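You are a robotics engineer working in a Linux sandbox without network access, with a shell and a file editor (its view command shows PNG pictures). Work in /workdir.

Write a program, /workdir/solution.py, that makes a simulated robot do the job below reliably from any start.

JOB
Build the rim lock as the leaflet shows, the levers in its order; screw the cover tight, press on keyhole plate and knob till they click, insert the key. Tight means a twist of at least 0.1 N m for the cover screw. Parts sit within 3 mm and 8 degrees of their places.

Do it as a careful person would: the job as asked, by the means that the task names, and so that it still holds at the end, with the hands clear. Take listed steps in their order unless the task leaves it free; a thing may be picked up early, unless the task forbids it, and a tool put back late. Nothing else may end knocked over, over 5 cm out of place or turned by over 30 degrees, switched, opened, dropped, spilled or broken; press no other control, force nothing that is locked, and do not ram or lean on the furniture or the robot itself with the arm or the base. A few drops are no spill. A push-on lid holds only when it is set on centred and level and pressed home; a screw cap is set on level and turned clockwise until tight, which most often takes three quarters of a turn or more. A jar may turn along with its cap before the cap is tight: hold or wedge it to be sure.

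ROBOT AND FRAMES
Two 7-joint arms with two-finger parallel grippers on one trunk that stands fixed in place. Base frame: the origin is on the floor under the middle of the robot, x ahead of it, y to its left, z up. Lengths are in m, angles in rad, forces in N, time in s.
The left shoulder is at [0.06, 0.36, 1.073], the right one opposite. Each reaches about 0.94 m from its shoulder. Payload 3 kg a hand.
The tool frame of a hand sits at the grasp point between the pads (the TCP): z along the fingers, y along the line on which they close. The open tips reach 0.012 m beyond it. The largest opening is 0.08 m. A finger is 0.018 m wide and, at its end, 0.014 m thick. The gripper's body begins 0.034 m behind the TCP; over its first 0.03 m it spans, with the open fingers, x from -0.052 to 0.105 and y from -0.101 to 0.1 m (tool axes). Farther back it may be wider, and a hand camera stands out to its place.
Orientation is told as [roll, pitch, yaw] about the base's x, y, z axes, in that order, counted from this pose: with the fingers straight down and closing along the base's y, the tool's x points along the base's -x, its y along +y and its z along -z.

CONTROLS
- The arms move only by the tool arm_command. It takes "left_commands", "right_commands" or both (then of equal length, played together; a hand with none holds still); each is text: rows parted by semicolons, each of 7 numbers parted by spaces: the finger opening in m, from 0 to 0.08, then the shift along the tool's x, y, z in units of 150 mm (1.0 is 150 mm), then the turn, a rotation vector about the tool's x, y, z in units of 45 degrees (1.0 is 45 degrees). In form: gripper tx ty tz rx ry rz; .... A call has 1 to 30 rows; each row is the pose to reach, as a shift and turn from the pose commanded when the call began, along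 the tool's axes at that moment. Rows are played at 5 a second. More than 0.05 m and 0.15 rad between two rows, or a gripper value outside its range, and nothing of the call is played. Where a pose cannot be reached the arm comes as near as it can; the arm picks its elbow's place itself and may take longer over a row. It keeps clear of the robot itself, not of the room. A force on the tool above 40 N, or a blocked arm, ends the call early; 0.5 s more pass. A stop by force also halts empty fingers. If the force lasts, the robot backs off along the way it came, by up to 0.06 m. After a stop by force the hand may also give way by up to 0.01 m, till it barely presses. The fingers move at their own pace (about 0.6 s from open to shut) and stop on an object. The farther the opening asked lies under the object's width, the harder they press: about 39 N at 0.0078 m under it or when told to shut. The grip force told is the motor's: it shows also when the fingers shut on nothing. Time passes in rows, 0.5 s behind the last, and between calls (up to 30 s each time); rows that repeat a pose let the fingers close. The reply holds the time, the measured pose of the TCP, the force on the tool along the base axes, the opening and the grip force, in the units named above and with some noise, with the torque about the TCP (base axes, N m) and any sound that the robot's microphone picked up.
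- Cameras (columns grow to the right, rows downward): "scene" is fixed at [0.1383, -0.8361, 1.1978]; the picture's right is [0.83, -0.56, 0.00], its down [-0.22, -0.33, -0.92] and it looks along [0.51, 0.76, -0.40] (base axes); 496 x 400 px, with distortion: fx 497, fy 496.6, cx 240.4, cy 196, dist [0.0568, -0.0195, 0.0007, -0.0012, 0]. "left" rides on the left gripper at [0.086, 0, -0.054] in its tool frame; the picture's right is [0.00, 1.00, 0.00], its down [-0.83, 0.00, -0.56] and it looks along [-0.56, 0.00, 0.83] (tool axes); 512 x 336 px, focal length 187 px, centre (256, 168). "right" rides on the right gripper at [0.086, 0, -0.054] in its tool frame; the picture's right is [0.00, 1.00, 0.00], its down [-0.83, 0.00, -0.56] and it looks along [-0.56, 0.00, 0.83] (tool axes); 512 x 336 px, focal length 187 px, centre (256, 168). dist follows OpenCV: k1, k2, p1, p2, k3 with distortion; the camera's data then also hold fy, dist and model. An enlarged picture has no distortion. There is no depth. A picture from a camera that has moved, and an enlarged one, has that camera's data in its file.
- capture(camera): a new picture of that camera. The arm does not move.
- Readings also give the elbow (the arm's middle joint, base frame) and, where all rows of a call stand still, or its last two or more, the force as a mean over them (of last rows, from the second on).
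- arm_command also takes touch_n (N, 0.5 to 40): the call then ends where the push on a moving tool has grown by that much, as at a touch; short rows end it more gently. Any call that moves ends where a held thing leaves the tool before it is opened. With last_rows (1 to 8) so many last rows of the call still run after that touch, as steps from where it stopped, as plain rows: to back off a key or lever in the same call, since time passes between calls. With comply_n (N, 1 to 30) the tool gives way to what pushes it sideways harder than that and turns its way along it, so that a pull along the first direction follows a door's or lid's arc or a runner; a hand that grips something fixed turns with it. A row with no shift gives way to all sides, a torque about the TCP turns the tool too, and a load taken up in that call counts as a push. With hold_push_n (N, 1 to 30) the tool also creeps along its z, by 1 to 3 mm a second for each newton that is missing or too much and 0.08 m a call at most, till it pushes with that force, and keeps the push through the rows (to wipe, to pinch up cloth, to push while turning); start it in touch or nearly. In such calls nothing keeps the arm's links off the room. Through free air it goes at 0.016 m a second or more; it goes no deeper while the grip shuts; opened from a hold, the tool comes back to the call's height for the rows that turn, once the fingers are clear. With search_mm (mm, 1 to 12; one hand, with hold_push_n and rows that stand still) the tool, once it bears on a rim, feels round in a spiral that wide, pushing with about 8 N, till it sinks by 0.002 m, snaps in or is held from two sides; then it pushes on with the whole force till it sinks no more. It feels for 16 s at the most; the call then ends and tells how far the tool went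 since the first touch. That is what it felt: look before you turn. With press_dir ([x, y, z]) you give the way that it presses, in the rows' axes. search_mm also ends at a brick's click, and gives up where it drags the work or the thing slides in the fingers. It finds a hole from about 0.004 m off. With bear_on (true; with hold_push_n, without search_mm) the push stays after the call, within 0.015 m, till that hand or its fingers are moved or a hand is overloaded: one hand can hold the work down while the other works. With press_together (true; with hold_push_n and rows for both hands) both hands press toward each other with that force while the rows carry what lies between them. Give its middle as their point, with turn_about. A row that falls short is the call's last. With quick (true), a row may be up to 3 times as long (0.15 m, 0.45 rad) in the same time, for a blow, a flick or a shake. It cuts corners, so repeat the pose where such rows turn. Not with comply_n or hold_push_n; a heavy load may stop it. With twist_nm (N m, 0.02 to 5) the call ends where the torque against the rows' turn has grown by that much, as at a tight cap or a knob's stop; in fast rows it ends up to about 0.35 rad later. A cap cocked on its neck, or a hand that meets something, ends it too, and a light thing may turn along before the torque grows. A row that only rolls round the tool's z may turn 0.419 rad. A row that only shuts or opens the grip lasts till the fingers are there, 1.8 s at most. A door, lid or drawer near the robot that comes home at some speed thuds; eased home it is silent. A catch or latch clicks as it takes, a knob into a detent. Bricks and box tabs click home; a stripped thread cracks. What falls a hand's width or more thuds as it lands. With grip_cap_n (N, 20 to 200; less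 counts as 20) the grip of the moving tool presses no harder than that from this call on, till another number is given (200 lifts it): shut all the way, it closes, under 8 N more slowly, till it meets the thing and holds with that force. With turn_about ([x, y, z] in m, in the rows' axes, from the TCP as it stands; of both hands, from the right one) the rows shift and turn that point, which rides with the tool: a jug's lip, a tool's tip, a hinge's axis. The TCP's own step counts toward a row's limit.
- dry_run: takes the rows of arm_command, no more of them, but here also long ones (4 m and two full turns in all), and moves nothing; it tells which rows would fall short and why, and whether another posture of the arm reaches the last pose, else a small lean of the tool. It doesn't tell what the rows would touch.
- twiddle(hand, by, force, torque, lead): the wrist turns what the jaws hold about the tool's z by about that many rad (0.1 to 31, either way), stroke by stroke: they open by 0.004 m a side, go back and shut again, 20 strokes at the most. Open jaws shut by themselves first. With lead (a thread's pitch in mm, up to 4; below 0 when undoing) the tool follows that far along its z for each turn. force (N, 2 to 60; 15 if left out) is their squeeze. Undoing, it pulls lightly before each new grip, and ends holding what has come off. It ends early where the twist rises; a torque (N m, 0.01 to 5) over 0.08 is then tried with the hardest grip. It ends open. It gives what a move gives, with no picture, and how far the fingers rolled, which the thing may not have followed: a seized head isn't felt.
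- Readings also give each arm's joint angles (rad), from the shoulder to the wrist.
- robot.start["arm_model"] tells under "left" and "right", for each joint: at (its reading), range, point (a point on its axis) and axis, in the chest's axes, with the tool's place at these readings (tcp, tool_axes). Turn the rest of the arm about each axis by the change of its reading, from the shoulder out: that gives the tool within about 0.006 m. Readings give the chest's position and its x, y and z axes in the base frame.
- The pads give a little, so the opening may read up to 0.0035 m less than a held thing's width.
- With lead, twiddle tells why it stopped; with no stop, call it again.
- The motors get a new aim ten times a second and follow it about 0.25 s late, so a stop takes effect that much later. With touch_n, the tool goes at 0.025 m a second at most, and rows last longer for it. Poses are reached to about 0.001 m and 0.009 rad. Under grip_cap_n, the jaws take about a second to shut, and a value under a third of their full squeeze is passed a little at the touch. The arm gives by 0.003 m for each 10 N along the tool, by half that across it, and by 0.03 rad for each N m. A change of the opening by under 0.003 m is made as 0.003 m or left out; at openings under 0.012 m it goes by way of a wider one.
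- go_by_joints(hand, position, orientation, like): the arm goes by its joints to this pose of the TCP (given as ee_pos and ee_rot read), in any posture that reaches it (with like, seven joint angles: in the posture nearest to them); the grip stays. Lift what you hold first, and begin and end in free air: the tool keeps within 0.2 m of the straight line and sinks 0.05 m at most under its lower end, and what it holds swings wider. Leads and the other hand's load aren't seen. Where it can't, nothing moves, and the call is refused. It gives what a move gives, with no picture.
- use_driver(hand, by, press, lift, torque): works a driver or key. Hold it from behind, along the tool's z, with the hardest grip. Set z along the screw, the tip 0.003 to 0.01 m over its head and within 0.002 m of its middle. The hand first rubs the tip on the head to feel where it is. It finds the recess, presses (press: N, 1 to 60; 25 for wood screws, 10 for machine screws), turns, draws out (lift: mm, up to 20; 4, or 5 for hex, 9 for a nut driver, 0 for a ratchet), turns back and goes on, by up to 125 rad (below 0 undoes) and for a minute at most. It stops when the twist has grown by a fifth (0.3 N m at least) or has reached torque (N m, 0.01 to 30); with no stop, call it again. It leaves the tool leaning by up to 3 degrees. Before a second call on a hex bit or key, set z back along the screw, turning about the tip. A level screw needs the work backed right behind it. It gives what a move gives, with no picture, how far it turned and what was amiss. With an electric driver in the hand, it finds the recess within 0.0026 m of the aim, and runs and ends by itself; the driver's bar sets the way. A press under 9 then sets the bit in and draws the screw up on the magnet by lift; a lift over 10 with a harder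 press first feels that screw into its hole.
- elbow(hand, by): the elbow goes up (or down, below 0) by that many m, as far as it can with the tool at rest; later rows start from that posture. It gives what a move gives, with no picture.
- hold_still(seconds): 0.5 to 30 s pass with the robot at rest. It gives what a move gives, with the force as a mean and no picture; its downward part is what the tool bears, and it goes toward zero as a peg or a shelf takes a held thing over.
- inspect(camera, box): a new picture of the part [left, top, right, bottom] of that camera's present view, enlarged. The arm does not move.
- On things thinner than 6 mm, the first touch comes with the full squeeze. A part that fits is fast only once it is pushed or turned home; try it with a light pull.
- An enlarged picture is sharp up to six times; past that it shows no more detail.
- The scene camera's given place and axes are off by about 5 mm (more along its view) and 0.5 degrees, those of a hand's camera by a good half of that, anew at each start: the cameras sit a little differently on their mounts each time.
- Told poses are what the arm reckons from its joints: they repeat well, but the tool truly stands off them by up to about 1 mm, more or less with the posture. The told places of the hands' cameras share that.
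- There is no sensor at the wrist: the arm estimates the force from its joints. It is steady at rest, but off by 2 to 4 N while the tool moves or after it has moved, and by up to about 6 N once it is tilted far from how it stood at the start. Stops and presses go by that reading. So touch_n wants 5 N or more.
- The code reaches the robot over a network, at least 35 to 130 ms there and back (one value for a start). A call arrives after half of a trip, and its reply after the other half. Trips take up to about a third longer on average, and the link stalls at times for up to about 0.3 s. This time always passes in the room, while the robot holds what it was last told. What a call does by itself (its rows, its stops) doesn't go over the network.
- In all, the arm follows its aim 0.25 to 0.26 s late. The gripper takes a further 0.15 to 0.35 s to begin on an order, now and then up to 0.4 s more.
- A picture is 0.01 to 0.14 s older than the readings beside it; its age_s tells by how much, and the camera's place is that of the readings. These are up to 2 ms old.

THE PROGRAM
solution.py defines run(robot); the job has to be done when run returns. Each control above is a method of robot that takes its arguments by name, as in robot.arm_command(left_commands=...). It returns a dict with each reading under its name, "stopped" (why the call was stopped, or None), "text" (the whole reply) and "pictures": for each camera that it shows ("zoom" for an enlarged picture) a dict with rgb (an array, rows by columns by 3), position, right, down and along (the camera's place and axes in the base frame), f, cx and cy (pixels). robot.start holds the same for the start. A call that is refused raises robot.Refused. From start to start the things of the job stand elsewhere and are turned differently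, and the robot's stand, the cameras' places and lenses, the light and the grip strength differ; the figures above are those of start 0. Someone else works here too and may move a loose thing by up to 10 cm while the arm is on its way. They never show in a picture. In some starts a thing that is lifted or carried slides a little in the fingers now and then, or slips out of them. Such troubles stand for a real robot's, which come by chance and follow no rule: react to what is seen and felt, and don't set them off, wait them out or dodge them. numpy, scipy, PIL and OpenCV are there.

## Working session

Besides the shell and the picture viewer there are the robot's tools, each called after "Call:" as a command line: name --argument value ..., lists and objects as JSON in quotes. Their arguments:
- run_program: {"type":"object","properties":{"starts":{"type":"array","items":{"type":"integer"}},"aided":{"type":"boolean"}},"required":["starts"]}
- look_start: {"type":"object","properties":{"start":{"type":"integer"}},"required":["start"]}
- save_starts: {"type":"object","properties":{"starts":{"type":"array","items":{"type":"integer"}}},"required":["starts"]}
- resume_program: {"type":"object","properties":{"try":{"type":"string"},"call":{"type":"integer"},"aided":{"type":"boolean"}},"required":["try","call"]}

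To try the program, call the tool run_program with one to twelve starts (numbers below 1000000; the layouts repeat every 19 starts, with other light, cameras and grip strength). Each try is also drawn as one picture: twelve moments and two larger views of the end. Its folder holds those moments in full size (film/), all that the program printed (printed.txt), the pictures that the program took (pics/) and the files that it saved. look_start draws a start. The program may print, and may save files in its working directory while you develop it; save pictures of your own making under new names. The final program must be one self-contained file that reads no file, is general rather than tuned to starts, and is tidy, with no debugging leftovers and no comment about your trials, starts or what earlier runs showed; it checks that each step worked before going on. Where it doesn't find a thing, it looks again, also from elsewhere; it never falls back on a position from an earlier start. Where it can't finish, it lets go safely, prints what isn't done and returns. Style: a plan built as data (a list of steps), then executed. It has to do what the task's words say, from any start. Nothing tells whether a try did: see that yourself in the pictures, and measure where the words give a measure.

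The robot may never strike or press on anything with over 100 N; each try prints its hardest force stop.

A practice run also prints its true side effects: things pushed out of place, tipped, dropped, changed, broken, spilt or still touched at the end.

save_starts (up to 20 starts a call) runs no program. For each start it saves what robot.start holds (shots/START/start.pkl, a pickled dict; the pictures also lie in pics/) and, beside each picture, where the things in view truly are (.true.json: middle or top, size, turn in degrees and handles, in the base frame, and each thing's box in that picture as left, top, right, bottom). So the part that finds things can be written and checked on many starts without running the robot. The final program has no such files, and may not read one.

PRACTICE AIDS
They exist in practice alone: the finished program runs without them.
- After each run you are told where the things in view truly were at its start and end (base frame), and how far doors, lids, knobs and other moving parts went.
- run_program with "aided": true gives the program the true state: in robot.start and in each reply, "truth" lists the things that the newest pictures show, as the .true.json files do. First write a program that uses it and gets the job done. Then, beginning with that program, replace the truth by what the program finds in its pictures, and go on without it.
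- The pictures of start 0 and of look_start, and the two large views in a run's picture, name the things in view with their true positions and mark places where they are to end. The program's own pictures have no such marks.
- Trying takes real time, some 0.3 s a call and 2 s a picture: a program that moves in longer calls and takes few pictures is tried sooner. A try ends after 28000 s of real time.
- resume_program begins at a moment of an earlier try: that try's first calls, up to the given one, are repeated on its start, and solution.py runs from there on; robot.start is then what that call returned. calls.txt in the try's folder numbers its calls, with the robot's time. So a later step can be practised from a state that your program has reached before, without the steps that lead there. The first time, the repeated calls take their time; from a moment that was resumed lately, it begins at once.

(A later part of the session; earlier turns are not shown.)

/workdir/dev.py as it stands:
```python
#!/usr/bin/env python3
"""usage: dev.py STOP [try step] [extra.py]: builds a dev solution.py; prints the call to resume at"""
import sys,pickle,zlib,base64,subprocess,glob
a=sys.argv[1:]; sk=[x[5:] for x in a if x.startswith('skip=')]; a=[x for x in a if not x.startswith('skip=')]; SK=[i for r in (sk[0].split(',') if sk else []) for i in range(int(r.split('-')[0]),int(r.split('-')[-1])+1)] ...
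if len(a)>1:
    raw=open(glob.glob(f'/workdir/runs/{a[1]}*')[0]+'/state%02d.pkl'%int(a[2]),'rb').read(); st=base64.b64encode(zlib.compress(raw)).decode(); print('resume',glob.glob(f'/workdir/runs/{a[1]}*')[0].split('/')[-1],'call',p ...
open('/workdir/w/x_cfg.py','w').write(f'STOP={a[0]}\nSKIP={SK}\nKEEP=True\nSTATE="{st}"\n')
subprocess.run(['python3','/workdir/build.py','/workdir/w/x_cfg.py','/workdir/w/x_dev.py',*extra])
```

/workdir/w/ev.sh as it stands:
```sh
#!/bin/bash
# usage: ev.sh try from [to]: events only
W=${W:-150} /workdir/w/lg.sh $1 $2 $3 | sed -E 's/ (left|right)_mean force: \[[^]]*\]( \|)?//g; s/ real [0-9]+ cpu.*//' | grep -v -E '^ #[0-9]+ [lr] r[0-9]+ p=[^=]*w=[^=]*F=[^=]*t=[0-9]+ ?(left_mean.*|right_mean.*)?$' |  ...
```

View /workdir/start0/pics/000_scene.png

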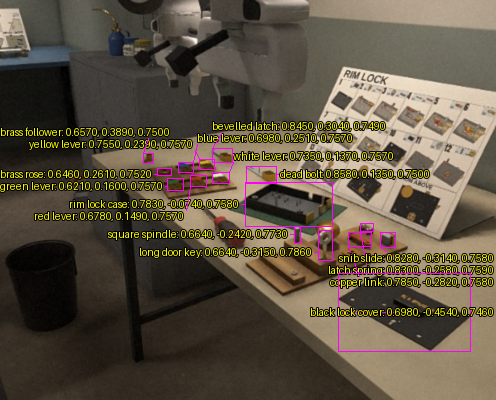

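```bash
cd /workdir; ls runs | tr '\n' ' '; grep -h -A1 "twiddle" runs/031_start2[468]/log.txt runs/031_start3[25]/log.txt 2>/dev/null | grep -v '^--' | sed -E 's/ +/ /g' | cut -c1-330 | head -50
```

```text
002_start0 003_start0 004_start0 005_start0 006_start0 007_start0 008_start0 010_start0 011_start0 012_start0 013_start0 014_start0 015_start0 016_start0 017_start0 018_start0 019_start0 020_start0 021_start0 022_start0 023_start0 024_start0 025_start0 026_start0 027_start0 028_start0 029_start0 030_start20 030_start21 030_start22 030_start23 031_start24 031_start25 031_start26 031_start27 031_start28 031_start29 031_start30 031_start31 031_start32 031_start33 031_start34 031_start35  #641 twiddle r rows=1 {'hand': 'right', 'by': 30.787608005179976, 'force': 15, 'torque': 0.2, 'lead': 0.05} p=[ 720.9 -151.2 781. ] w=16.7 F=[ 0.7 -1.5 0.4] t=1026 left_mean force: [-2.52, -1.31, 2.66] | right_mean force: [0.55, -1.3, 0.46] | fingers rolled: 2.251 | strokes: 3 | stopped: the twist at the wrist rose to the torqu
 stopped= the twist at the wrist rose to the torque asked for ['stopped', 'text', 't', 'chest position', 'chest axes', 'fingers rolled', 'strokes', 'truth', 'pictures'] [0.12, 0.11, 0.03]
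 #653 twiddle r rows=1 {'hand': 'right', 'by': 30.787608005179976, 'force': 15, 'torque': 0.2, 'lead': 0.05} p=[ 720.3 -151.3 781.3] w=17.7 F=[ 0.3 -2.3 2.1] t=1110 left_mean force: [-1.97, 0.14, 2.69] | right_mean force: [0.25, -1.94, 1.66] | fingers rolled: 11.03 | strokes: 9
 stopped= None ['stopped', 'text', 't', 'chest position', 'chest axes', 'fingers rolled', 'strokes', 'truth', 'pictures'] [0.15, 0.19, -0.03]
 #665 twiddle r rows=1 {'hand': 'right', 'by': 30.787608005179976, 'force': 15, 'torque': 0.2, 'lead': 0.05} p=[ 720.4 -151.5 781.1] w=18.0 F=[ 1.1 -1.5 -0.4] t=1184 left_mean force: [-1.43, -0.08, 2.69] | right_mean force: [1.26, -1.46, -0.61] | fingers rolled: 15.01 | strokes: 7
 stopped= None ['stopped', 'text', 't', 'chest position', 'chest axes', 'fingers rolled', 'strokes', 'truth', 'pictures'] [0.17, 0.13, -0.08]
 #677 twiddle r rows=1 {'hand': 'right', 'by': 30.787608005179976, 'force': 15, 'torque': 0.2, 'lead': 0.05} p=[ 719.4 -151.3 782. ] w=16.7 F=[ 2.4 -2.2 0.2] t=1261 left_mean force: [-2.53, -0.14, 1.9] | right_mean force: [2.28, -1.99, 0.22] | fingers rolled: 9.146 | strokes: 7 | stopped: it turns too hard, or the strokes slip, 
 stopped= it turns too hard, or the strokes slip, at about 0.19 N m ['stopped', 'text', 't', 'chest position', 'chest axes', 'fingers rolled', 'strokes', 'truth', 'pictures'] [0.08, 0.27, 0.01]
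STEP 18 fit the second screw real 3109 cpu 88 {'arm_command': 1401, 'inspect': 198, 'capture': 5, 'twiddle': 1382}
 #683 arm_com l rows=17 p=[619.5 330.8 930.5] w=80.0 F=[0.8 0.6 2.2] t=1268 left_mean force: [0.55, 0.73, 1.92] | right_mean force: [-0.48, -1.85, 0.42]
STEP 19 tighten the second screw real 3184 cpu 91 {'arm_command': 1462, 'inspect': 209, 'capture': 5, 'twiddle': 1382}
 #706 arm_com r rows=6 p=[728.3 -36.8 818.3] w=11.2 F=[ 0.7 -3. -0.2] t=1299 left_mean force: [-2.12, 1.18, 2.97] | right_mean force: [0.62, -2.89, -0.06]
 #711 twiddle r rows=1 {'hand': 'right', 'by': 30.787608005179976, 'force': 15, 'torque': 0.2, 'lead': 0.05} p=[728.4 -37.9 781.2] w=16.7 F=[ 1.4 -1. 2.9] t=1322 left_mean force: [-1.5, 0.97, 3.04] | right_mean force: [1.41, -1.05, 2.61] | fingers rolled: 1.658 | strokes: 3 | stopped: the twist at the wrist rose to the torque as
 stopped= the twist at the wrist rose to the torque asked for ['stopped', 'text', 't', 'chest position', 'chest axes', 'fingers rolled', 'strokes', 'truth', 'pictures'] [0.25, 0.2, -0.07]
 #722 twiddle r rows=1 {'hand': 'right', 'by': 30.787608005179976, 'force': 15, 'torque': 0.2, 'lead': 0.05} p=[728.2 -38.1 781.2] w=17.0 F=[ 1. -0.9 0.7] t=1398 left_mean force: [-1.02, 0.34, 3.2] | right_mean force: [0.96, -0.95, 0.7] | fingers rolled: 18.151 | strokes: 7
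 stopped= None ['stopped', 'text', 't', 'chest position', 'chest axes', 'fingers rolled', 'strokes', 'truth', 'pictures'] [0.04, 0.14, -0.11]
 #734 twiddle r rows=1 {'hand': 'right', 'by': 30.787608005179976, 'force': 15, 'torque': 0.2, 'lead': 0.05} p=[728. -37.9 781.2] w=17.7 F=[ 0.7 -1.4 2.2] t=1478 left_mean force: [-1.51, 0.75, 3.54] | right_mean force: [0.71, -1.25, 2.02] | fingers rolled: 18.151 | strokes: 7
 stopped= None ['stopped', 'text', 't', 'chest position', 'chest axes', 'fingers rolled', 'strokes', 'truth', 'pictures'] [0.3, 0.18, -0.03]
 #746 twiddle r rows=1 {'hand': 'right', 'by': 30.787608005179976, 'force': 15, 'torque': 0.2, 'lead': 0.05} p=[727.4 -37.6 782.2] w=17.7 F=[-0.4 -2. 0.4] t=1565 left_mean force: [-1.93, 2.02, 3.19] | right_mean force: [-0.48, -1.65, 0.31] | fingers rolled: 18.151 | strokes: 7
 stopped= None ['stopped', 'text', 't', 'chest position', 'chest axes', 'fingers rolled', 'strokes', 'truth', 'pictures'] [0.18, -0.03, -0.1]
 #758 twiddle r rows=1 {'hand': 'right', 'by': 30.787608005179976, 'force': 15, 'torque': 0.2, 'lead': 0.05} p=[726.7 -38.1 782.4] w=17.7 F=[ 0.9 -0.8 0.6] t=1647 left_mean force: [-1.8, 0.91, 2.92] | right_mean force: [0.9, -0.88, 0.75] | fingers rolled: 18.151 | strokes: 7
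 stopped= None ['stopped', 'text', 't', 'chest position', 'chest axes', 'fingers rolled', 'strokes', 'truth', 'pictures'] [0.1, -0.01, -0.03]
 #770 twiddle r rows=1 {'hand': 'right', 'by': 30.787608005179976, 'force': 15, 'torque': 0.2, 'lead': 0.05} p=[727.3 -37.6 782.3] w=17.4 F=[ 0.5 -1.3 0.4] t=1730 left_mean force: [-1.91, -0.11, 2.51] | right_mean force: [0.6, -1.46, 0.58] | fingers rolled: 18.151 | strokes: 7
 stopped= None ['stopped', 'text', 't', 'chest position', 'chest axes', 'fingers rolled', 'strokes', 'truth', 'pictures'] [0.21, 0.13, -0.04]
 #782 twiddle r rows=1 {'hand': 'right', 'by': 30.787608005179976, 'force': 15, 'torque': 0.2, 'lead': 0.05} p=[726. -37.6 782.3] w=17.4 F=[-0.8 -1.2 0.9] t=1813 left_mean force: [-2.49, 0.77, 1.94] | right_mean force: [-0.66, -1.1, 1.06] | fingers rolled: 18.151 | strokes: 7
 stopped= None ['stopped', 'text', 't', 'chest position', 'chest axes', 'fingers rolled', 'strokes', 'truth', 'pictures'] [0.0, -0.18, -0.19]
 #794 twiddle r rows=1 {'hand': 'right', 'by': 30.787608005179976, 'force': 15, 'torque': 0.2, 'lead': 0.05} p=[725.8 -39.7 782.4] w=17.4 F=[ 0.4 -0.7 -0.5] t=1898 left_mean force: [-2.9, -0.72, 2.24] | right_mean force: [0.37, -0.6, -0.4] | fingers rolled: 18.151 | strokes: 7
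 stopped= None ['stopped', 'text', 't', 'chest position', 'chest axes', 'fingers rolled', 'strokes', 'truth', 'pictures'] [0.07, 0.01, -0.1]
 #806 twiddle r rows=1 {'hand': 'right', 'by': 30.787608005179976, 'force': 15, 'torque': 0.2, 'lead': 0.05} p=[725.8 -38.6 782.6] w=17.4 F=[-0.4 -1.8 0.7] t=1983 left_mean force: [-2.73, 0.74, 2.15] | right_mean force: [-0.41, -1.83, 0.89] | fingers rolled: 18.151 | strokes: 7
 stopped= None ['stopped', 'text', 't', 'chest position', 'chest axes', 'fingers rolled', 'strokes', 'truth', 'pictures'] [0.24, -0.02, 0.17]
 #818 twiddle r rows=1 {'hand': 'right', 'by': 30.787608005179976, 'force': 15, 'torque': 0.2, 'lead': 0.05} p=[725.8 -39.1 782.4] w=17.4 F=[-0.2 -1.3 1.4] t=2069 left_mean force: [-3.25, 0.97, 1.76] | right_mean force: [-0.23, -1.35, 1.23] | fingers rolled: 18.151 | strokes: 7
 stopped= None ['stopped', 'text', 't', 'chest position', 'chest axes', 'fingers rolled', 'strokes', 'truth', 'pictures'] [0.23, 0.0, 0.08]
 #830 twiddle r rows=1 {'hand': 'right', 'by': 30.787608005179976, 'force': 15, 'torque': 0.2, 'lead': 0.05} p=[725.1 -39.8 782.5] w=17.4 F=[ 1. -0.1 0.7] t=2152 left_mean force: [-2.07, 0.13, 2.63] | right_mean force: [0.79, -0.22, 0.43] | fingers rolled: 18.151 | strokes: 7
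 stopped= None ['stopped', 'text', 't', 'chest position', 'chest axes', 'fingers rolled', 'strokes', 'truth', 'pictures'] [0.09, 0.2, -0.12]
 #842 twiddle r rows=1 {'hand': 'right', 'by': 30.787608005179976, 'force': 15, 'torque': 0.2, 'lead': 0.05} p=[725.7 -38.5 782.2] w=16.4 F=[-1. -2.3 -0.8] t=2240 left_mean force: [-1.8, 1.19, 2.59] | right_mean force: [-0.78, -2.37, -0.94] | fingers rolled: 18.326 | strokes: 7
 stopped= None ['stopped', 'text', 't', 'chest position', 'chest axes', 'fingers rolled', 'strokes', 'truth', 'pictures'] [0.33, -0.03, -0.11]
 #854 twiddle r rows=1 {'hand': 'right', 'by': 30.787608005179976, 'force': 15, 'torque': 0.2, 'lead': 0.05} p=[725.5 -37.6 782.2] w=16.4 F=[-1. -0.6 1.6] t=2324 left_mean force: [-1.95, 0.32, 2.79] | right_mean force: [-1.27, -0.9, 1.48] | fingers rolled: 18.151 | strokes: 7
 stopped= None ['stopped', 'text', 't', 'chest position', 'chest axes', 'fingers rolled', 'strokes', 'truth', 'pictures'] [0.21, -0.09, 0.02]
 #866 twiddle r rows=1 {'hand': 'right', 'by': 30.787608005179976, 'force': 15, 'torque': 0.2, 'lead': 0.05} p=[725. -37.9 782.7] w=16.4 F=[-0.8 -1.2 -0.3] t=2409 left_mean force: [-3.94, 0.6, 2.36] | right_mean force: [-0.32, -1.64, -0.16] | fingers rolled: 18.151 | strokes: 7
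 stopped= None ['stopped', 'text', 't', 'chest position', 'chest axes', 'fingers rolled', 'strokes', 'truth', 'pictures'] [0.25, -0.02, -0.02]
 #878 twiddle r rows=1 {'hand': 'right', 'by': 30.787608005179976, 'force': 15, 'torque': 0.2, 'lead': 0.05} p=[724.9 -37.7 782.3] w=17.4 F=[ 0.1 -2.1 1.4] t=2492 left_mean force: [-3.7, 0.87, 2.11] | right_mean force: [0.9, -1.6, 1.1] | fingers rolled: 18.151 | strokes: 7
 stopped= None ['stopped', 'text', 't', 'chest position', 'chest axes', 'fingers rolled', 'strokes', 'truth', 'pictures'] [0.27, 0.07, 0.09]
 #890 twiddle r rows=1 {'hand': 'right', 'by': 30.787608005179976, 'force': 15, 'torque': 0.2, 'lead': 0.05} p=[725.2 -38.6 782.6] w=17.4 F=[ 0. -0.4 0.5] t=2575 left_mean force: [-2.89, 0.93, 3.39] | right_mean force: [-0.42, -0.79, 0.29] | fingers rolled: 18.151 | strokes: 7
 stopped= None ['stopped', 'text', 't', 'chest position', 'chest axes', 'fingers rolled', 'strokes', 'truth', 'pictures'] [0.15, -0.05, -0.03]
 #902 twiddle r rows=1 {'hand': 'right', 'by': 30.787608005179976, 'force': 15, 'torque': 0.2, 'lead': 0.05} p=[724.5 -38.6 782.3] w=17.4 F=[ 0. -1.9 2.4] t=2659 left_mean force: [-3.43, 0.67, 3.75] | right_mean force: [0.19, -1.77, 2.3] | fingers rolled: 18.151 | strokes: 7
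 stopped= None ['stopped', 'text', 't', 'chest position', 'chest axes', 'fingers rolled', 'strokes', 'truth', 'pictures'] [0.26, -0.05, -0.04]
 #914 twiddle r rows=1 {'hand': 'right', 'by': 30.787608005179976, 'force': 15, 'torque': 0.2, 'lead': 0.05} p=[724.4 -38.6 782.5] w=17.0 F=[ 1.8 -1.7 1.6] t=2742 left_mean force: [-2.92, 0.64, 3.09] | right_mean force: [1.79, -1.56, 1.56] | fingers rolled: 18.151 | strokes: 7
 stopped= None ['stopped', 'text', 't', 'chest position', 'chest axes', 'fingers rolled', 'strokes', 'truth', 'pictures'] [0.23, 0.26, -0.01]
 #926 twiddle r rows=1 {'hand': 'right', 'by': 30.787608005179976, 'force': 15, 'torque': 0.2, 'lead': 0.05} p=[725.5 -38.3 781.6] w=17.4 F=[-0.5 -1.1 1.5] t=2829 left_mean force: [-2.47, 0.28, 2.05] | right_mean force: [-1.04, -1.58, 1.17] | fingers rolled: 18.151 | strokes: 7
 stopped= None ['stopped', 'text', 't', 'chest position', 'chest axes', 'fingers rolled', 'strokes', 'truth', 'pictures'] [0.24, 0.08, -0.01]
```

```bash
cd /workdir/w; cat dev.py; cat t_spring2.py; cat t_spring4.py; cat refit.py; W=200 ./ev.sh 031_start27 7 | head -40
```

```text
import sys,pickle,json,glob,time; sys.path.insert(0,'/workdir/src')
from h_plan import *
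np.set_printoptions(suppress=True,linewidth=170,precision=2)
def pad(L,ax):
    m=max(i.shape[1-ax] for i in L)
    return np.concatenate([np.pad(i,[(0,m-i.shape[0]) if ax==1 else (0,0),(0,m-i.shape[1]) if ax==0 else (0,0),(0,0)]) for i in L],ax)
def show(im,w=1500,name='v'):
    k=min(1,w/im.shape[1],1400/im.shape[0]); cv2.imwrite(f'/workdir/w/{name}.png',cv2.resize(im,None,fx=k,fy=k,interpolation=cv2.INTER_AREA))
def bgr(p): return np.ascontiguousarray((255*(p.rgb[:,:,::-1]/255.)**0.75).astype(np.uint8))
def load(d):
    T=d['told']; p=Picture(dict(rgb=d['rgb'],f=d['f'],cx=d['c'][0]+.5,cy=d['c'][1]+.5,position=T[:3,3]/1000,right=T[:3,0],down=T[:3,1],along=T[:3,2]),d['D'])
    p.tool=p.told@inverse(MOUNT); p.blockers=fingers_at(p.tool,d['width']); return p
def draw(p,sh,O,im=None,col=(0,0,255)):
    if im is None: im=bgr(p)
    for q in p.project(apply(O,p.edges_of(sh,O)[0])): cv2.circle(im,tuple((q*8).round().astype(int)),6,col,-1,cv2.LINE_AA,3)
    return im
def truth(s):
    d={}
    for f in glob.glob(f'/workdir/shots/{s%19}/pics/*.true.json'):
        for t in json.load(open(f))['things']: d[t['name']]=t
    return d
def loadfit(r,n):
    d=pickle.load(open(rundir(r)+'/fit%03d.pkl'%n,'rb')); P=[]
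    for q in d['pics']:
        T=q['camera']; p=Picture(dict(rgb=cv2.imdecode(q['rgb'],1),f=q['f'],cx=q['c'][0]+.5,cy=q['c'][1]+.5,position=T[:3,3]/1000,right=T[:3,0],down=T[:3,1],along=T[:3,2]))
        p.blockers=[({'PALM':PALM,'FINGER':FINGER,'closed':CLOSED_CASE.shape}.get(n) or KINDS[n].shape,T) for n,T in q['blockers']]; P.append(p)
    return P,d
def rundir(r):
    r=str(r); return glob.glob(f'/workdir/runs/{r}_*')[0] if '_' not in r and len(r)==3 else glob.glob(f'/workdir/runs/{r}*')[0]
def shape_of(n): return CLOSED_CASE.shape if n=='closed' else next(k.shape for m,k in KINDS.items() if m.endswith(n))
from dev import *
import re
def tube(ro=3.9,ri=2.95,L=13,sp=0.7,side=True):
    T=shift(z=4)@turn('y',90)
    rims=[(apply(T,p),f@T[:3,:3].T) for p,f in opening(arc(0,0,ri),-L,L)]
    return Shape([apply(T,lathe(0,0,[(ro,-L),(ro,L)]))],rims,spacing=sp)
def tube2(ro=3.9,ri=2.95,L=13,sp=0.7):
    T=shift(z=4)@turn('y',90)
    rims=[*opening(arc(0,0,ri),-L,L),*opening(arc(0,0,ro),-L,L)]
    rims+=[loop(at_height(arc(0,0,ro),z))[:1]+(np.vstack([at_height(arc(0,0,1),0),[(1,0,0)]]),) for z in(-L,L)]
    rims=[(apply(T,p),f@T[:3,:3].T) for p,f in rims]
    return Shape(lines=rims,blanks=[apply(T,lathe(0,0,[(ro-.1,-L),(ro-.1,L)]))],spacing=sp)
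cases=[]
for d in sorted(glob.glob('/workdir/runs/03[01]_start*')):
    tr=None;fresh=False
    for l in open(d+'/log.txt'):
        if 'TRUE latch spring' in l: tr=[float(x) for x in re.findall(r'-?[\d.]+',l.split('spring')[1])]
        m=re.match(r'\s+fit(\d+) (\w+) spring',l)
        if m and m[2] in('in_hand','check','sits'):
            if cases and cases[-1][0]==d.split('/')[-1] and cases[-1][4]==int(m[1])-1: cases[-1][4]+=1; continue
            cases.append([d.split('/')[-1],int(m[1]),m[2],tr,int(m[1])])
class G: pass
def run(c):
    r,n,who,tr,_=c; P,d=loadfit(r,n); lo=Lookout(None,[]); lo.screened=lambda v,n:v; k=KINDS['spring']
    if who=='in_hand':
        g=G(); g.tool=d['o']['frame']; g.grip=k.grips[0]; f=lo.in_hand(P,'spring',d['guesses'][0]@g.tool,g)
    elif who=='check': f=lo.follow(P,k,d['guesses'][0],[3,3,.6,.4,.4,4],6,6)
    else: f=lo.in_lock(P,'spring',d['guesses'][0],1.0)
    e=apply(f.pose,(0,0,4))-tr[:3]; e=e@f.pose[:3,:3]
    return who,r[-2:],n,e,tilt_of(f.pose),tr[4],f.share,f.count
if __name__=='__main__':
    from multiprocessing import Pool
    cv2.setNumThreads(1)
    for nm in sys.argv[1:]:
        if nm!='old': KINDS['spring'].shape=eval(nm)
        with Pool(6) as p: R=p.map(run,[c for c in cases if c[3]])
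        print('==',nm)
        for who in('check','in_hand','sits'):
            Q=[x for x in R if x[0]==who]; E=np.array([[*x[3],x[4]-x[5],x[6]] for x in Q]); bad=[x for x in Q if abs(x[3][0])>1.7 or abs(x[3][2])>1.7 or abs(x[4]-x[5])>3.5]
            print(who,len(Q),'median',np.median(E,0),'mad',np.median(np.abs(E-np.median(E,0)),0),'minshare %.2f'%E[:,4].min(),'bad',len(bad))
            if nm!='old':
                for x in bad[:9]: print('    ',x[1],x[2],x[3],'tilt %.0f true %.0f share %.2f'%x[4:7])
from t_spring2 import *
def coil(ro=4.0,ri=3.0,b=0.42,L=12.6,c=0.7,k=0.75,p=2.9,sp=0.6,core=3.4):
    def seg(t):
        x=-L+np.interp(t,(0,k,2),(0,c,c+p*(2-k))); a=2*np.pi*t
        return [(x+dx,r*np.sin(a),4-r*np.cos(a)) for dx in(-b,b) for r in(ri,ro)]
    ts=np.linspace(0,1,13); S=[np.array(seg(t0)+seg(t1)) for t0,t1 in zip(ts,ts[1:])]
    lines=[]
    ts=np.linspace(0,1,13); x=-L+np.interp(ts,(0,k,2),(0,c,c+p*(2-k))); out=np.c_[0*ts,np.sin(2*np.pi*ts),-np.cos(2*np.pi*ts)]
    def wire(dx,r): return np.outer(x+dx,(1,0,0))+r*out+(0,0,4)
    ax=np.tile((-1.,0,0),(13,1))
    lines=[(wire(-b,ro),unit(ax+out)),(wire(-b,ri),ax)]
    lines=[(wire(-b,ro),ax),(wire(-b,ri),ax),(wire(-b,ro),unit(out-0*ax))][:2]+[(wire(-b,ro),unit(out-1.2*ax))]
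    T=turn('z',180); lines+=[(apply(T,q),f@T[:3,:3].T) for q,f in lines]
    return Shape(lines=lines,blanks=[apply(shift(z=4)@turn('y',90),lathe(0,0,[(core,-L+1.9),(core,L-1.9)],12))],spacing=sp)
if __name__=='__main__':
    D=[]
    for c in cases:
        if c[2]=='check' and c[3] and c[3][4]<1 and c[3][2]<760 and c[3][1]<-200:
            P,d=loadfit(c[0],c[1])
            if abs(d['pose'][2,3]-755)<1.5: D.append((P,d['pose']))
    print(len(D))
    def ev(**k):
        sh=coil(**k); F=[refine(P,sh,O,[3,3,.6,.4,.4,4],reaches=(.8,.5,.3,.2,.15)) for P,O in D]
        return np.mean([f.share for f in F]),np.mean([f.pose[2,3] for f in F]),np.mean([f.count for f in F])
    best=dict(ro=4.0,ri=3.0,L=12.6,c=0.7,k=0.75,p=2.9); s=ev(**best); print(s)
    for st in(.2,.1,.05):
        for key in best:
            for sg in(1,-1):
                while True:
                    t=dict(best); t[key]=round(t[key]+sg*st*(3 if key=='p' else 1),3)
                    if t['k']>=1.5 or t['k']<=0: break
                    e=ev(**t)
                    if e[0]>s[0]+.002: best,s=t,e
                    else: break
        print(best,s,flush=True)
from dev import *
# refit.py run n[,n..] [zoom]: refit with present models and draw
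ims=[]
for a in sys.argv[1:]:
    r,n=a.split(':'); P,d=loadfit(r,int(n)); sh=shape_of(d['name'])
    f=best_fit(P,sh,[d['pose']],d['doubt'],**d['o']); print(a,d['name'],'share %.2f n %d'%(f.share,f.count),to_vector(inverse(d['pose'])@f.pose)[:3])
    for p in P:
        q=p.project(apply(f.pose,sh.corners)); lo=np.clip(q.min(0)-12,0,None).astype(int); hi=np.minimum(q.max(0)+12,p.rgb.shape[1::-1]).astype(int); k=min(480/(hi-lo)); k=min(k,6)
        im=cv2.resize(bgr(p)[lo[1]:hi[1],lo[0]:hi[0]],None,fx=k,fy=k,interpolation=cv2.INTER_CUBIC)
        for u in (p.project(apply(f.pose,p.edges_of(sh,f.pose)[0]))-lo+.5)*k-.5: cv2.circle(im,tuple((u*8).round().astype(int)),9,(0,0,255),-1,cv2.LINE_AA,3)
        ims.append(im)
rows=[[]]
for im in ims:
    if sum(i.shape[1] for i in rows[-1])+im.shape[1]>1500: rows.append([])
    rows[-1].append(im)
show(pad([pad(x,1) for x in rows if x],0))
STEP 7 fit the spring
 #160 r r11 T12 p=[828.6 -243.4 801.1] w=30.2 F=[0.4 0.5 0.5] t=246 
 fit32 check spring p=[828.95 -242.06 755.31] yaw -86.7 tilt 0.0 share 0.73 n 35 d0=[-0.26 -0.19 0.06] [0. 0.03 0.38]
 fit33 check spring p=[829.32 -248.75 756.44] yaw -87.8 tilt 12.0 share 0.86 n 38 d0=[6.44 -0.16 1.2] [-0.52 -11.99 -0.78]
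PRINT fit the spring: no way to take the spring
 fit34 spot rack p=[786.52 -271.13 739.54] yaw -87.1 tilt 0.2 share 0.71 n 284 d0=[0.2 -0.11 -0.46] [-0.11 0.12 -0.13]
 fit35 spot rack p=[855.1 -267.7 740.08] yaw -87.1 tilt 0.4 share 0.38 n 258 d0=[0.81 -0.27 0.08] [-0.01 -0.33 -0.4]
PRINT fit the spring: no way to take the spring
 fit44 spot rack p=[785.36 -271.68 740.08] yaw -87.2 tilt 0.1 share 0.75 n 410 d0=[-0.05 -0.03 0.08] [0.04 0.06 0.03]
 fit45 spot rack p=[785.36 -271.68 740.08] yaw -87.2 tilt 0.1 share 0.75 n 411 d0=[-0.04 -0.03 0.08] [0.04 0.06 0.02]
 fit54 spot spring p=[807.71 -140.16 758.5] yaw 85.2 tilt 0.0 share 0.53 n 27 d0=[0.78 -2.12 0.5] [-0. 0.04 0.42]
 fit55 spot spring p=[818.35 -220.39 758.22] yaw 99.1 tilt 0.6 share 0.34 n 31 d0=[0.27 0.45 0.22] [-0. -0.65 2.17]
 fit56 spot spring p=[834.1 -225.55 738.84] yaw 93.2 tilt 0.4 share 0.57 n 8 d0=[0.32 2.21 -1.16] [0. 0.41 1.05]
 fit57 spot spring p=[826.13 -224.06 745.81] yaw 91.1 tilt 0.7 share 0.37 n 25 d0=[-0.19 -1.09 -1.69] [0.02 0.73 -0.13]
 fit59 spot spring p=[831.41 -225.44 739.25] yaw 99.9 tilt 0.3 share 0.60 n 9 d0=[0.42 1.43 -0.75] [0. 0.33 0.32]
 fit60 spot spring p=[847.33 -224.8 739.49] yaw 60.8 tilt 0.1 share 0.75 n 9 d0=[-0.68 0.81 -0.51] [0.01 0.09 0.21]
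 fit61 spot spring p=[820.55 -190.53 775.82] yaw 90.1 tilt 0.2 share 0.40 n 35 d0=[0.16 1.17 1.32] [0.03 -0.15 -0.97]
 fit63 spot spring p=[830.74 -240.65 748.49] yaw 102.9 tilt 0.3 share 0.38 n 24 d0=[0.68 -1.3 0.99] [-0. -0.26 -0.57]
PRINT fit the spring: no way to take the spring
 fit64 spot spring p=[799.29 -95.68 746.71] yaw 2.1 tilt 0.3 share 0.48 n 27 d0=[0.73 -0.36 -2.29] [0. -0.33 -0.13]
 fit65 spot spring p=[800.85 -78.64 741.17] yaw 1.5 tilt 0.2 share 1.00 n 7 d0=[-0.43 -0.28 -0.33] [0. -0.2 0.17]
 fit66 spot spring p=[799.62 -86.86 746.07] yaw 0.7 tilt 0.2 share 0.69 n 20 d0=[0.08 -1.74 -1.43] [-0. -0.23 0.16]
 fit67 spot spring p=[799.88 -78.18 744.99] yaw 10.4 tilt 1.8 share 0.63 n 24 d0=[-0.41 -0.22 1.99] [-0.02 -1.78 -2.09]
 fit68 spot spring p=[798.29 -93.89 749.65] yaw 2.0 tilt 1.4 share 0.37 n 32 d0=[0.52 -1.45 -3.85] [-0. 1.38 0.91]
 fit69 spot spring p=[784.64 -144.58 740.48] yaw 1.1 tilt 0.2 share 0.62 n 8 d0=[-0.68 1.71 0.48] [0. -0.2 0.3]
 fit70 spot spring p=[784.6 -149.83 740.77] yaw 169.5 tilt 0.1 share 1.00 n 5 d0=[-0.07 1.31 -0.73] [0. -0.11 0.03]
 fit73 spot spring p=[781.63 -151.11 753.96] yaw 5.5 tilt 0.1 share 0.48 n 30 d0=[0.39 1.17 -1.04] [-0.02 -0.11 -0.58]
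 #211 r r13 T12 p=[798.7 -87.1 791.8] w=30.0 F=[-3. 0.9 1.5] t=291 
 fit74 check spring p=[793.94 -88.14 746.08] yaw 0.9 tilt 0.2 share 0.62 n 15 d0=[-5.7 -1.21 0.03] [0. 0. 0.13]
 fit75 check spring p=[791. -83.37 740.23] yaw 0.6 tilt 26.7 share 0.73 n 8 d0=[-8.6 3.59 -5.81] [23.75 -11.98 2.44]
PRINT fit the spring: no way to take the spring
 fit76 spot spring p=[936.31 -264.76 755.22] yaw 62.9 tilt 0.2 share 0.66 n 53 d0=[0.2 0.13 1.72] [0.02 -0.22 0.76]
 fit77 spot spring p=[936.89 -264.94 756.1] yaw 61.8 tilt 0.2 share 0.65 n 52 d0=[0.01 -0.23 1.1] [0.01 0.21 2.54]
 fit78 spot spring p=[936.08 -264.78 754.82] yaw 62.2 tilt 0.0 share 0.62 n 50 d0=[0.38 0.45 2.82] [0.03 -0.02 1.16]
 fit82 spot spring p=[787.11 -27.25 744.74] yaw 93.3 tilt 0.0 share 1.00 n 3 d0=[0.1 -0.41 0.24] [-0. -0.01 -0.17]
 fit83 spot spring p=[700.85 88.87 742.15] yaw 85.9 tilt 0.2 share 0.48 n 24 d0=[0.36 -0.24 -0.85] [-0. 0.19 0.81]
PRINT fit the spring: no way to take the spring
 fit86 spot spring p=[937.42 -210.58 761.48] yaw 161.3 tilt 2.1 share 0.61 n 55 d0=[0.51 0.39 0.48] [0. -2.09 -2.48]
 fit87 spot spring p=[804.88 -148.82 753.42] yaw 168.9 tilt 0.3 share 0.92 n 24 d0=[0.42 -1.14 -0.08] [0.01 -0.34 -1.28]
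 fit88 spot spring p=[804.76 -142.48 744.16] yaw -2.2 tilt 0.5 share 1.00 n 20 d0=[-0.79 0.91 -0.34] [0. 0.5 -0.81]
```

```bash
cd /workdir/w; time python3 t_spring2.py old 'tube()' 2>&1 | tail -50; grep -h -E "twiddle|screw_gap" ../runs/031_start{25,27,28,32,33,34,35}/log.txt | sed -E 's/ +/ /g; s/\{.*\}//; s/left_mean.*rolled/rolled/; s/ yaw.*share/ share/; s/d0=.*//' | cut -c1-200 | head -60
```

```text
== old
check 18 median [ 0.04 -0.64  0.11  0.12  0.85] mad [1.29 0.6  0.23 0.05 0.05] minshare 0.50 bad 6
in_hand 35 median [ 2.08 -0.23  1.09 -0.82  0.74] mad [2.62 0.47 1.27 4.   0.07] minshare 0.60 bad 23
sits 14 median [ 0.43 -0.64  0.15 -0.18  0.78] mad [0.44 0.83 0.31 0.49 0.05] minshare 0.58 bad 5
== tube()
check 18 median [-0.16 -0.5   0.02  0.11  0.78] mad [0.98 0.64 0.26 0.06 0.06] minshare 0.55 bad 4
     23 40 [2.32 0.03 0.31] tilt 0 true 0 share 0.82
     27 74 [-35.48 157.82  -8.77] tilt 0 true 0 share 0.55
     28 153 [-105.48  -14.25   24.17] tilt 0 true 2 share 0.67
     34 44 [ 1.76 -0.45 -0.13] tilt 0 true 0 share 0.83
in_hand 35 median [ 0.97 -0.38  0.29 -1.28  0.63] mad [1.29 0.46 0.64 1.58 0.04] minshare 0.52 bad 17
     29 100 [-3.58 -0.84 -1.49] tilt 1 true 2 share 0.64
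     30 38 [-0.12  0.32 -0.46] tilt 8 true 14 share 0.66
     30 43 [-0.42  0.73 -0.33] tilt 1 true 5 share 0.60
     32 47 [ 1.89 -0.35 -0.28] tilt 1 true 2 share 0.59
     32 50 [ 2.87 -0.22  0.51] tilt 13 true 13 share 0.61
     32 55 [ 4.3  -0.1   3.92] tilt 14 true 32 share 0.59
     32 58 [ 8.42 -0.55  5.81] tilt 1 true 37 share 0.54
     32 61 [ 7.94 -0.42  8.24] tilt 0 true 43 share 0.54
     32 64 [ 6.65 -1.25  7.2 ] tilt 1 true 35 share 0.52
sits 14 median [ 0.62 -0.41  0.08  0.28  0.82] mad [0.65 0.93 0.28 1.47 0.05] minshare 0.63 bad 8
     20 78 [0.73 1.21 0.35] tilt 8 true 1 share 0.86
     23 46 [ 2.25  0.47 -0.43] tilt 0 true 1 share 0.88
     24 50 [ 2.67 -0.24  0.14] tilt 8 true 0 share 0.88
     28 109 [ 0.74 -1.72  0.04] tilt 8 true 2 share 0.86
     29 103 [-0.07 -0.4   0.49] tilt 8 true 1 share 0.83
     33 35 [ 2.18  0.14 -0.56] tilt 0 true 1 share 0.88
     34 51 [ 2.08 -0.24 -0.28] tilt 8 true 1 share 0.80
     35 55 [-1.78 -1.42 -0.04] tilt 9 true 0 share 0.63
 #624 twiddle r rows=1  p=[ 706.3 -123.5 780.6] w=10.3 F=[ 1. -0.5 -0.9] t=958 stops so far: 2, the hardest at 40 N | stopped: the force on the tool passed its limit at 40 N (the readings are from aft
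 fit191 screw_gap screw p=[ 706.67 -122.01 762.73] share 0.70 n 164 
 #636 twiddle r rows=1  p=[ 705. -122.7 781.4] w=17.8 F=[-0.1 -0.4 -2.7] t=1033 rolled: 11.886 | strokes: 8
 fit194 screw_gap screw p=[ 706.53 -122.27 760.46] share 0.70 n 159 
 #648 twiddle r rows=1  p=[ 705.5 -123.8 780.6] w=17.5 F=[-0.2 -0.4 -0.3] t=1118 rolled: 11.065 | strokes: 9
 fit197 screw_gap screw p=[ 705.9 -123.01 758.34] share 0.63 n 140 
 #659 twiddle r rows=1  p=[ 705.1 -123.9 781.7] w=17.8 F=[-0.2 -0.4 -1.4] t=1192 rolled: 10.158 | strokes: 7 | stopped: it turns too hard, or the strokes slip, at about 0.19 N m
 fit200 screw_gap screw p=[ 705.21 -123.47 757.23] share 0.69 n 123 
 #670 twiddle r rows=1  p=[ 705.5 -124.4 781.7] w=17.3 F=[-0.5 0. 0.5] t=1276 rolled: 18.326 | strokes: 7
 fit203 screw_gap screw p=[ 706.3 -123.39 756.8 ] share 0.65 n 113 
 #682 twiddle r rows=1  p=[ 706.2 -124.7 781.7] w=17.3 F=[-0.1 -0.2 0.1] t=1358 rolled: 18.326 | strokes: 7
 fit206 screw_gap screw p=[ 707.02 -123.51 756.82] share 0.72 n 123 
 #694 twiddle r rows=1  p=[ 706.3 -126.4 782. ] w=17.3 F=[ 0.9 -0.3 -1. ] t=1441 rolled: 18.326 | strokes: 7
 fit209 screw_gap screw p=[ 707.18 -123.85 757.1 ] share 0.74 n 129 
 #706 twiddle r rows=1  p=[ 706.1 -124.3 782. ] w=17.3 F=[ 0.9 -0.9 -1.4] t=1523 rolled: 18.326 | strokes: 7
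 fit212 screw_gap screw p=[ 707.72 -124.25 756.92] share 0.72 n 128 
 #718 twiddle r rows=1  p=[ 708. -126.4 781.4] w=17.3 F=[ 0.9 -0.1 -1.6] t=1606 rolled: 18.326 | strokes: 7
 fit215 screw_gap screw p=[ 708.4 -124.87 757.04] share 0.67 n 119 
 #730 twiddle r rows=1  p=[ 708.5 -126.5 781.6] w=17.3 F=[ 0.5 -0.3 -2. ] t=1691 rolled: 18.326 | strokes: 7
 fit218 screw_gap screw p=[ 709.12 -125.13 756.81] share 0.68 n 121 
 #742 twiddle r rows=1  p=[ 708.5 -126.2 781.2] w=16.3 F=[ 0.8 -1.4 -1.1] t=1730 rolled: 1.309 | strokes: 4 | stopped: the twist at the wrist rose to the torque asked for
 fit221 screw_gap screw p=[ 708.34 -125.49 756.97] share 0.73 n 128 
STEP 18 fit the second screw real 4960 cpu 112 
STEP 19 tighten the second screw real 5035 cpu 116 
 #778 twiddle r rows=1  p=[726.6 -12.9 780.4] w=17.8 F=[-0.4 -1.7 -1.3] t=1850 rolled: 10.838 | strokes: 9
 fit231 screw_gap screw p=[726.93 -12.27 760.8 ] share 0.77 n 172 
 #793 twiddle r rows=1  p=[726.1 -13.6 780.6] w=17.8 F=[-0.5 -0.8 -2.6] t=1988 rolled: 16.406 | strokes: 6
 fit234 screw_gap screw p=[726.49 -13.65 755.24] share 0.88 n 81 
 #805 twiddle r rows=1  p=[726.4 -12. 781.5] w=17.3 F=[-0.6 -0.1 -1. ] t=2072 rolled: 17.977 | strokes: 7
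 fit237 screw_gap screw p=[727.48 -13.24 754.97] share 0.90 n 85 
 #817 twiddle r rows=1  p=[725.8 -11.9 781.5] w=17.3 F=[ 0.9 -1.2 -2.2] t=2155 rolled: 17.977 | strokes: 7
 fit240 screw_gap screw p=[727.57 -12.95 755.11] share 0.53 n 94 
 #829 twiddle r rows=1  p=[726.8 -12.1 781.7] w=17.0 F=[-0.1 0.3 -1. ] t=2210 rolled: 2.967 | strokes: 5 | stopped: it turns too hard, or the strokes slip, at about 0.17 N m
 fit243 screw_gap screw p=[728.82 -11.14 755.19] share 0.87 n 80 
STEP 20 fit the spindle real 7394 cpu 126 
STEP 21 fit the keyhole plate real 7569 cpu 138 
STEP 22 press the keyhole plate till it clicks real 7696 cpu 142 
STEP 23 fit the rose real 7696 cpu 142 
STEP 24 fit the key real 7832 cpu 147 
STEP 25 fit the knob real 8075 cpu 161 
STEP 26 press the knob till it clicks real 8242 cpu 166 
END 17:29:34 
 #608 twiddle r rows=1  p=[ 717.1 -144.7 781.3] w=17.5 F=[ 0.9 0.2 -1. ] t=910 rolled: 1.414 | strokes: 3 | stopped: the twist at the wrist rose to the torque asked for
 fit206 screw_gap screw p=[ 717.21 -144.82 763.78] share 0.72 n 165 
 #619 twiddle r rows=1  p=[ 715.4 -143.3 783.3] w=17.0 F=[ 0.3 1.2 -0.6] t=984 rolled: 15.202 | strokes: 7
 fit209 screw_gap screw p=[ 714.62 -142.61 761.2 ] share 0.64 n 143 
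END 15:46:39 
 #602 twiddle r rows=1  p=[ 728.2 -132. 784.1] w=0.0 F=[-2.6 -0.9 0.6] t=993 rolled: 6.493 | strokes: 5 | stopped: the grip shut on nothing
 #627 twiddle r rows=1  p=[ 705.3 -132.4 781.3] w=17.5 F=[ 0. -0.8 -1.5] t=1089 rolled: 18.326 | strokes: 7
 fit186 screw_gap screw p=[ 706.34 -132.29 759.49] share 0.78 n 177 
 #640 twiddle r rows=1  p=[ 703.5 -131.9 781.3] w=17.5 F=[ 0.2 -1. -0.4] t=1169 rolled: 14.172 | strokes: 7
 fit189 screw_gap screw p=[ 703.84 -131.09 757.66] share 0.72 n 127 
 #651 twiddle r rows=1  p=[ 702.6 -130.3 782.3] w=17.0 F=[-0.8 0.8 0.1] t=1252 rolled: 18.326 | strokes: 7
 fit192 screw_gap screw p=[ 704.09 -130.42 757.55] share 0.67 n 122 
 #663 twiddle r rows=1  p=[ 702.1 -131.6 783. ] w=17.3 F=[ 0. 0.1 -1.7] t=1337 rolled: 18.326 | strokes: 7
 fit195 screw_gap screw p=[ 703.2 -129.95 757.67] share 0.69 n 125 
 #675 twiddle r rows=1  p=[ 701.1 -130.8 782.6] w=17.3 F=[-1.8 -0.2 0.7] t=1419 rolled: 18.326 | strokes: 7
 fit198 screw_gap screw p=[ 702.6 -129.64 757.54] share 0.69 n 126 
 #687 twiddle r rows=1  p=[ 700.4 -131.6 782.6] w=17.3 F=[-1.1 -0.6 -0.8] t=1502 rolled: 18.5 | strokes: 7
 fit201 screw_gap screw p=[ 702.22 -129.38 757.59] share 0.65 n 121 
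real	0m35.679s
user	1m3.557s
sys	0m2.392s
```

```bash
cd /workdir/runs; grep -h -o -E "[^|]*(other arm|itself|broke the call|out of reach)[^|]*" 03[01]_*/log.txt | sed -E 's/.*t=[0-9]+//; s/[0-9]+/N/g' | sort | uniq -c | cut -c1-330; echo; grep -h PRINT 03[01]_*/log.txt | sed -E 's/[0-9]+/N/g; s/(red|green|blue|white|yellow) //' | sort | uniq -c | sort -rn | cut -c1-200; echo; grep -E "view_lock closed|twiddle" 031_start25/log.txt | sed -E 's/ +/ /g; s/\{.*rolled/rolled/; s/share.*//' | cut -c1-150 | sed -n 5,24p
```

```text
      1  left hand out of reach, approached as far as the arm can: row N (row N: the arm would meet the other arm; short by N.N m and N.N rad) 
      1  right hand out of reach, approached as far as the arm can: row N (row N: joint N at its end (N is at the shoulder); short by N.N m and N.N rad) 
      8  right hand out of reach, approached as far as the arm can: row N (row N: the arm would meet the other arm; short by N.N m and N.N rad)
      8  right hand out of reach, approached as far as the arm can: row N (row N: the arm would meet the other arm; short by N.N m and N.N rad) 
      1 PRINT tighten the second screw: the controller broke the call off; the robot may have moved

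     22 PRINT FAILED N
     16 PRINT fit lever N: no way to take the lever
     15 PRINT tighten the first screw: the first screw did not get tight
     14 PRINT fit the spring: no way to take the spring
     12 PRINT fit lever N: the fingers did not shut on the lever
      9 PRINT fit the rose: the right arm was stopped on its way
      8 PRINT fit the spring: the spring did not go into its place
      7 PRINT tighten the first screw: the right arm was stopped on its way
      7 PRINT fit the first screw: the first screw was not found
      7 PRINT draw the rack into reach: no way to take the rack
      6 PRINT fit the key: the right arm was stopped on its way
      6 PRINT fit the bolt: the right arm was stopped on its way
      5 PRINT fit the spring: the spring met something as it was laid down
      5 PRINT fit the snib: no way to take the case
      5 PRINT fit the latch: the latch was not found
      5 PRINT fit the latch: the latch is not where it was
      5 PRINT fit the latch: no way to take the latch
      5 PRINT fit the first screw: no way to take the first screw
      4 PRINT while standing back: the right arm was stopped on its way
      4 PRINT tighten the second screw: the second screw did not get tight
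      4 PRINT tighten the first screw: no way to take the first screw
      4 PRINT fit lever N: the lever slipped out of the right hand
      3 PRINT tighten the first screw: the first screw was not found
      3 PRINT fit the key: the key does not sit right
      3 PRINT fit the bolt: the bolt is not where it was
      3 PRINT fit the bolt: no way to take the bolt
      2 PRINT fit the spring: the spring was not found
      2 PRINT fit the spring: the fingers did not shut on the spring
      2 PRINT fit the rose: the rose was not in the hand as it was taken
      2 PRINT fit the latch: the fingers met something on their way to the latch
      2 PRINT fit the first screw: the first screw does not show in its place
      2 PRINT fit the bolt: the bolt slipped out of the left hand
      2 PRINT fit lever N: the lever is not where it was
      1 PRINT tighten the second screw: the controller broke the call off; the robot may have moved
      1 PRINT tighten the first screw: the lock is not where it was
      1 PRINT the spring met something as it was laid down
      1 PRINT the right arm was stopped on its way
      1 PRINT fit the spring: the spring does not sit right
      1 PRINT fit the spindle: the spindle was not found
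      1 PRINT fit the spindle: the spindle slipped out of the right hand
      1 PRINT fit the spindle: the spindle does not lie still
      1 PRINT fit the spindle: the fingers did not shut on the spindle
      1 PRINT fit the snib: the snib did not go into its place
      1 PRINT fit the snib: the case was not found
      1 PRINT fit the snib: no way to put the snib in its place
      1 PRINT fit the rose: the lock is not where it was
      1 PRINT fit the rose: the left arm was stopped on its way
      1 PRINT fit the rose: the fingers met something on their way to the rose
      1 PRINT fit the latch: the latch slipped out of the right hand
      1 PRINT fit the latch: the latch slipped out of the left hand
      1 PRINT fit the knob: the knob does not sit right
      1 PRINT fit the key: the lock is not where it was
      1 PRINT fit the follower: the fingers did not shut on the follower
      1 PRINT fit the bolt: the spring met something as it was laid down
      1 PRINT fit the bolt: the bolt slipped out of the right hand
      1 PRINT fit lever N: the lever does not show in its place
      1 PRINT CRASH tempt

 fit186 view_lock closed p=[757.75 -79.31 741.34] yaw -101.5 tilt 0.1 
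 fit187 view_lock closed p=[760.66 -81.58 741.81] yaw -101.5 tilt 0.3 
 #624 twiddle r rows=1 rolled: 1.484 | strokes: 2
 fit189 view_lock closed p=[756.53 -79.15 740.85] yaw -101.1 tilt 0.1 
 fit190 view_lock closed p=[760.65 -83.83 741.26] yaw -101.0 tilt 0.4 
 #636 twiddle r rows=1 rolled: 11.886 | strokes: 8
 fit192 view_lock closed p=[756.39 -79.44 740.79] yaw -101.2 tilt 0.0 
 fit193 view_lock closed p=[760.2 -84.05 741.27] yaw -101.1 tilt 0.3 
 #648 twiddle r rows=1 rolled: 11.065 | strokes: 9
 fit195 view_lock closed p=[756.11 -79.61 740.72] yaw -101.5 tilt 0.1 
 fit196 view_lock closed p=[760.75 -84.24 741.13] yaw -101.6 tilt 0.4 
 #659 twiddle r rows=1 rolled: 10.158 | strokes: 7 | stopped: it turns too hard, or the strokes slip, at about 0.19 N m
 fit198 view_lock closed p=[755.42 -80.31 740.85] yaw -100.7 tilt 0.2 
 fit199 view_lock closed p=[759.42 -84.11 741.4 ] yaw -100.8 tilt 0.4 
 #670 twiddle r rows=1 rolled: 18.326 | strokes: 7
 fit201 view_lock closed p=[755.98 -80.01 740.64] yaw -100.7 tilt 0.2 
 fit202 view_lock closed p=[759.67 -84.33 741.32] yaw -100.6 tilt 0.3 
 #682 twiddle r rows=1 rolled: 18.326 | strokes: 7
 fit204 view_lock closed p=[756.53 -79.96 740.69] yaw -100.4 tilt 0.1 
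 fit205 view_lock closed p=[760.15 -84.4 741.29] yaw -100.3 tilt 0.3 
```

```bash
cd /workdir/runs; for d in 03[01]_*; do echo "$d: $(grep -c 'slipped out' $d/log.txt) $(grep -h 'slipped out' $d/log.txt | sed -E 's/.*: the (.*) slipped out of the (.).*/\1(\2)/' | tr '\n' ',') last=$(grep ^STEP $d/log.txt | tail -1 | cut -d' ' -f2) $(grep FAILED $d/log.txt | tr '\n' ' ')"; done; grep -h '^STEP' 031_start24/log.txt | sed -E 's/cpu.*//' | tr '\n' ';'
```

```text
030_start20: 1 latch(l), last=9 PRINT FAILED 5 
030_start21: 0  last=24 PRINT FAILED 23 PRINT FAILED 24 
030_start22: 1 bolt(r), last=26 
030_start23: 0  last=11 PRINT FAILED 10 PRINT FAILED 11 
031_start24: 0  last=26 
031_start25: 0  last=26 PRINT FAILED 7 
031_start26: 0  last=17 PRINT FAILED 16 PRINT FAILED 17 
031_start27: 1 white lever(r), last=17 PRINT FAILED 7 PRINT FAILED 17 
031_start28: 0  last=7 PRINT FAILED 2 PRINT FAILED 7 
031_start29: 1 red lever(r), last=26 PRINT FAILED 6 
031_start30: 1 blue lever(r), last=16 PRINT FAILED 13 PRINT FAILED 16 
031_start31: 1 bolt(l), last=9 PRINT FAILED 5 PRINT FAILED 9 
031_start32: 0  last=8 PRINT FAILED 7 PRINT FAILED 8 
031_start33: 2 bolt(l),blue lever(r), last=23 PRINT FAILED 13 PRINT FAILED 23 
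031_start34: 0  last=26 
031_start35: 2 latch(r),spindle(r), last=26 PRINT FAILED 17 
STEP 0 find the parts real 0 ;STEP 1 read the leaflet real 80 ;STEP 2 draw the rack into reach real 94 ;STEP 3 draw the case into reach real 123 ;STEP 4 fit the follower real 146 ;STEP 5 fit the latch real 251 ;STEP 6 fit the snib real 341 ;STEP 7 fit the spring real 401 ;STEP 8 fit the bolt real 743 ;STEP 9 fit the link real 882 ;STEP 10 fit lever 1 real 941 ;STEP 11 fit lever 2 real 1037 ;STEP 12 fit lever 3 real 1141 ;STEP 13 fit lever 4 real 1225 ;STEP 14 fit lever 5 real 1342 ;STEP 15 fit the cover real 1455 ;STEP 16 fit the first screw real 1521 ;STEP 17 tighten the first screw real 1609 ;STEP 18 fit the second screw real 3109 ;STEP 19 tighten the second screw real 3184 ;STEP 20 fit the spindle real 11890 ;STEP 21 fit the keyhole plate real 11973 ;STEP 22 press the keyhole plate till it clicks real 12065 ;STEP 23 fit the rose real 12065 ;STEP 24 fit the key real 12165 ;STEP 25 fit the knob real 12226 ;STEP 26 press the knob till it clicks real 12363 ;
```

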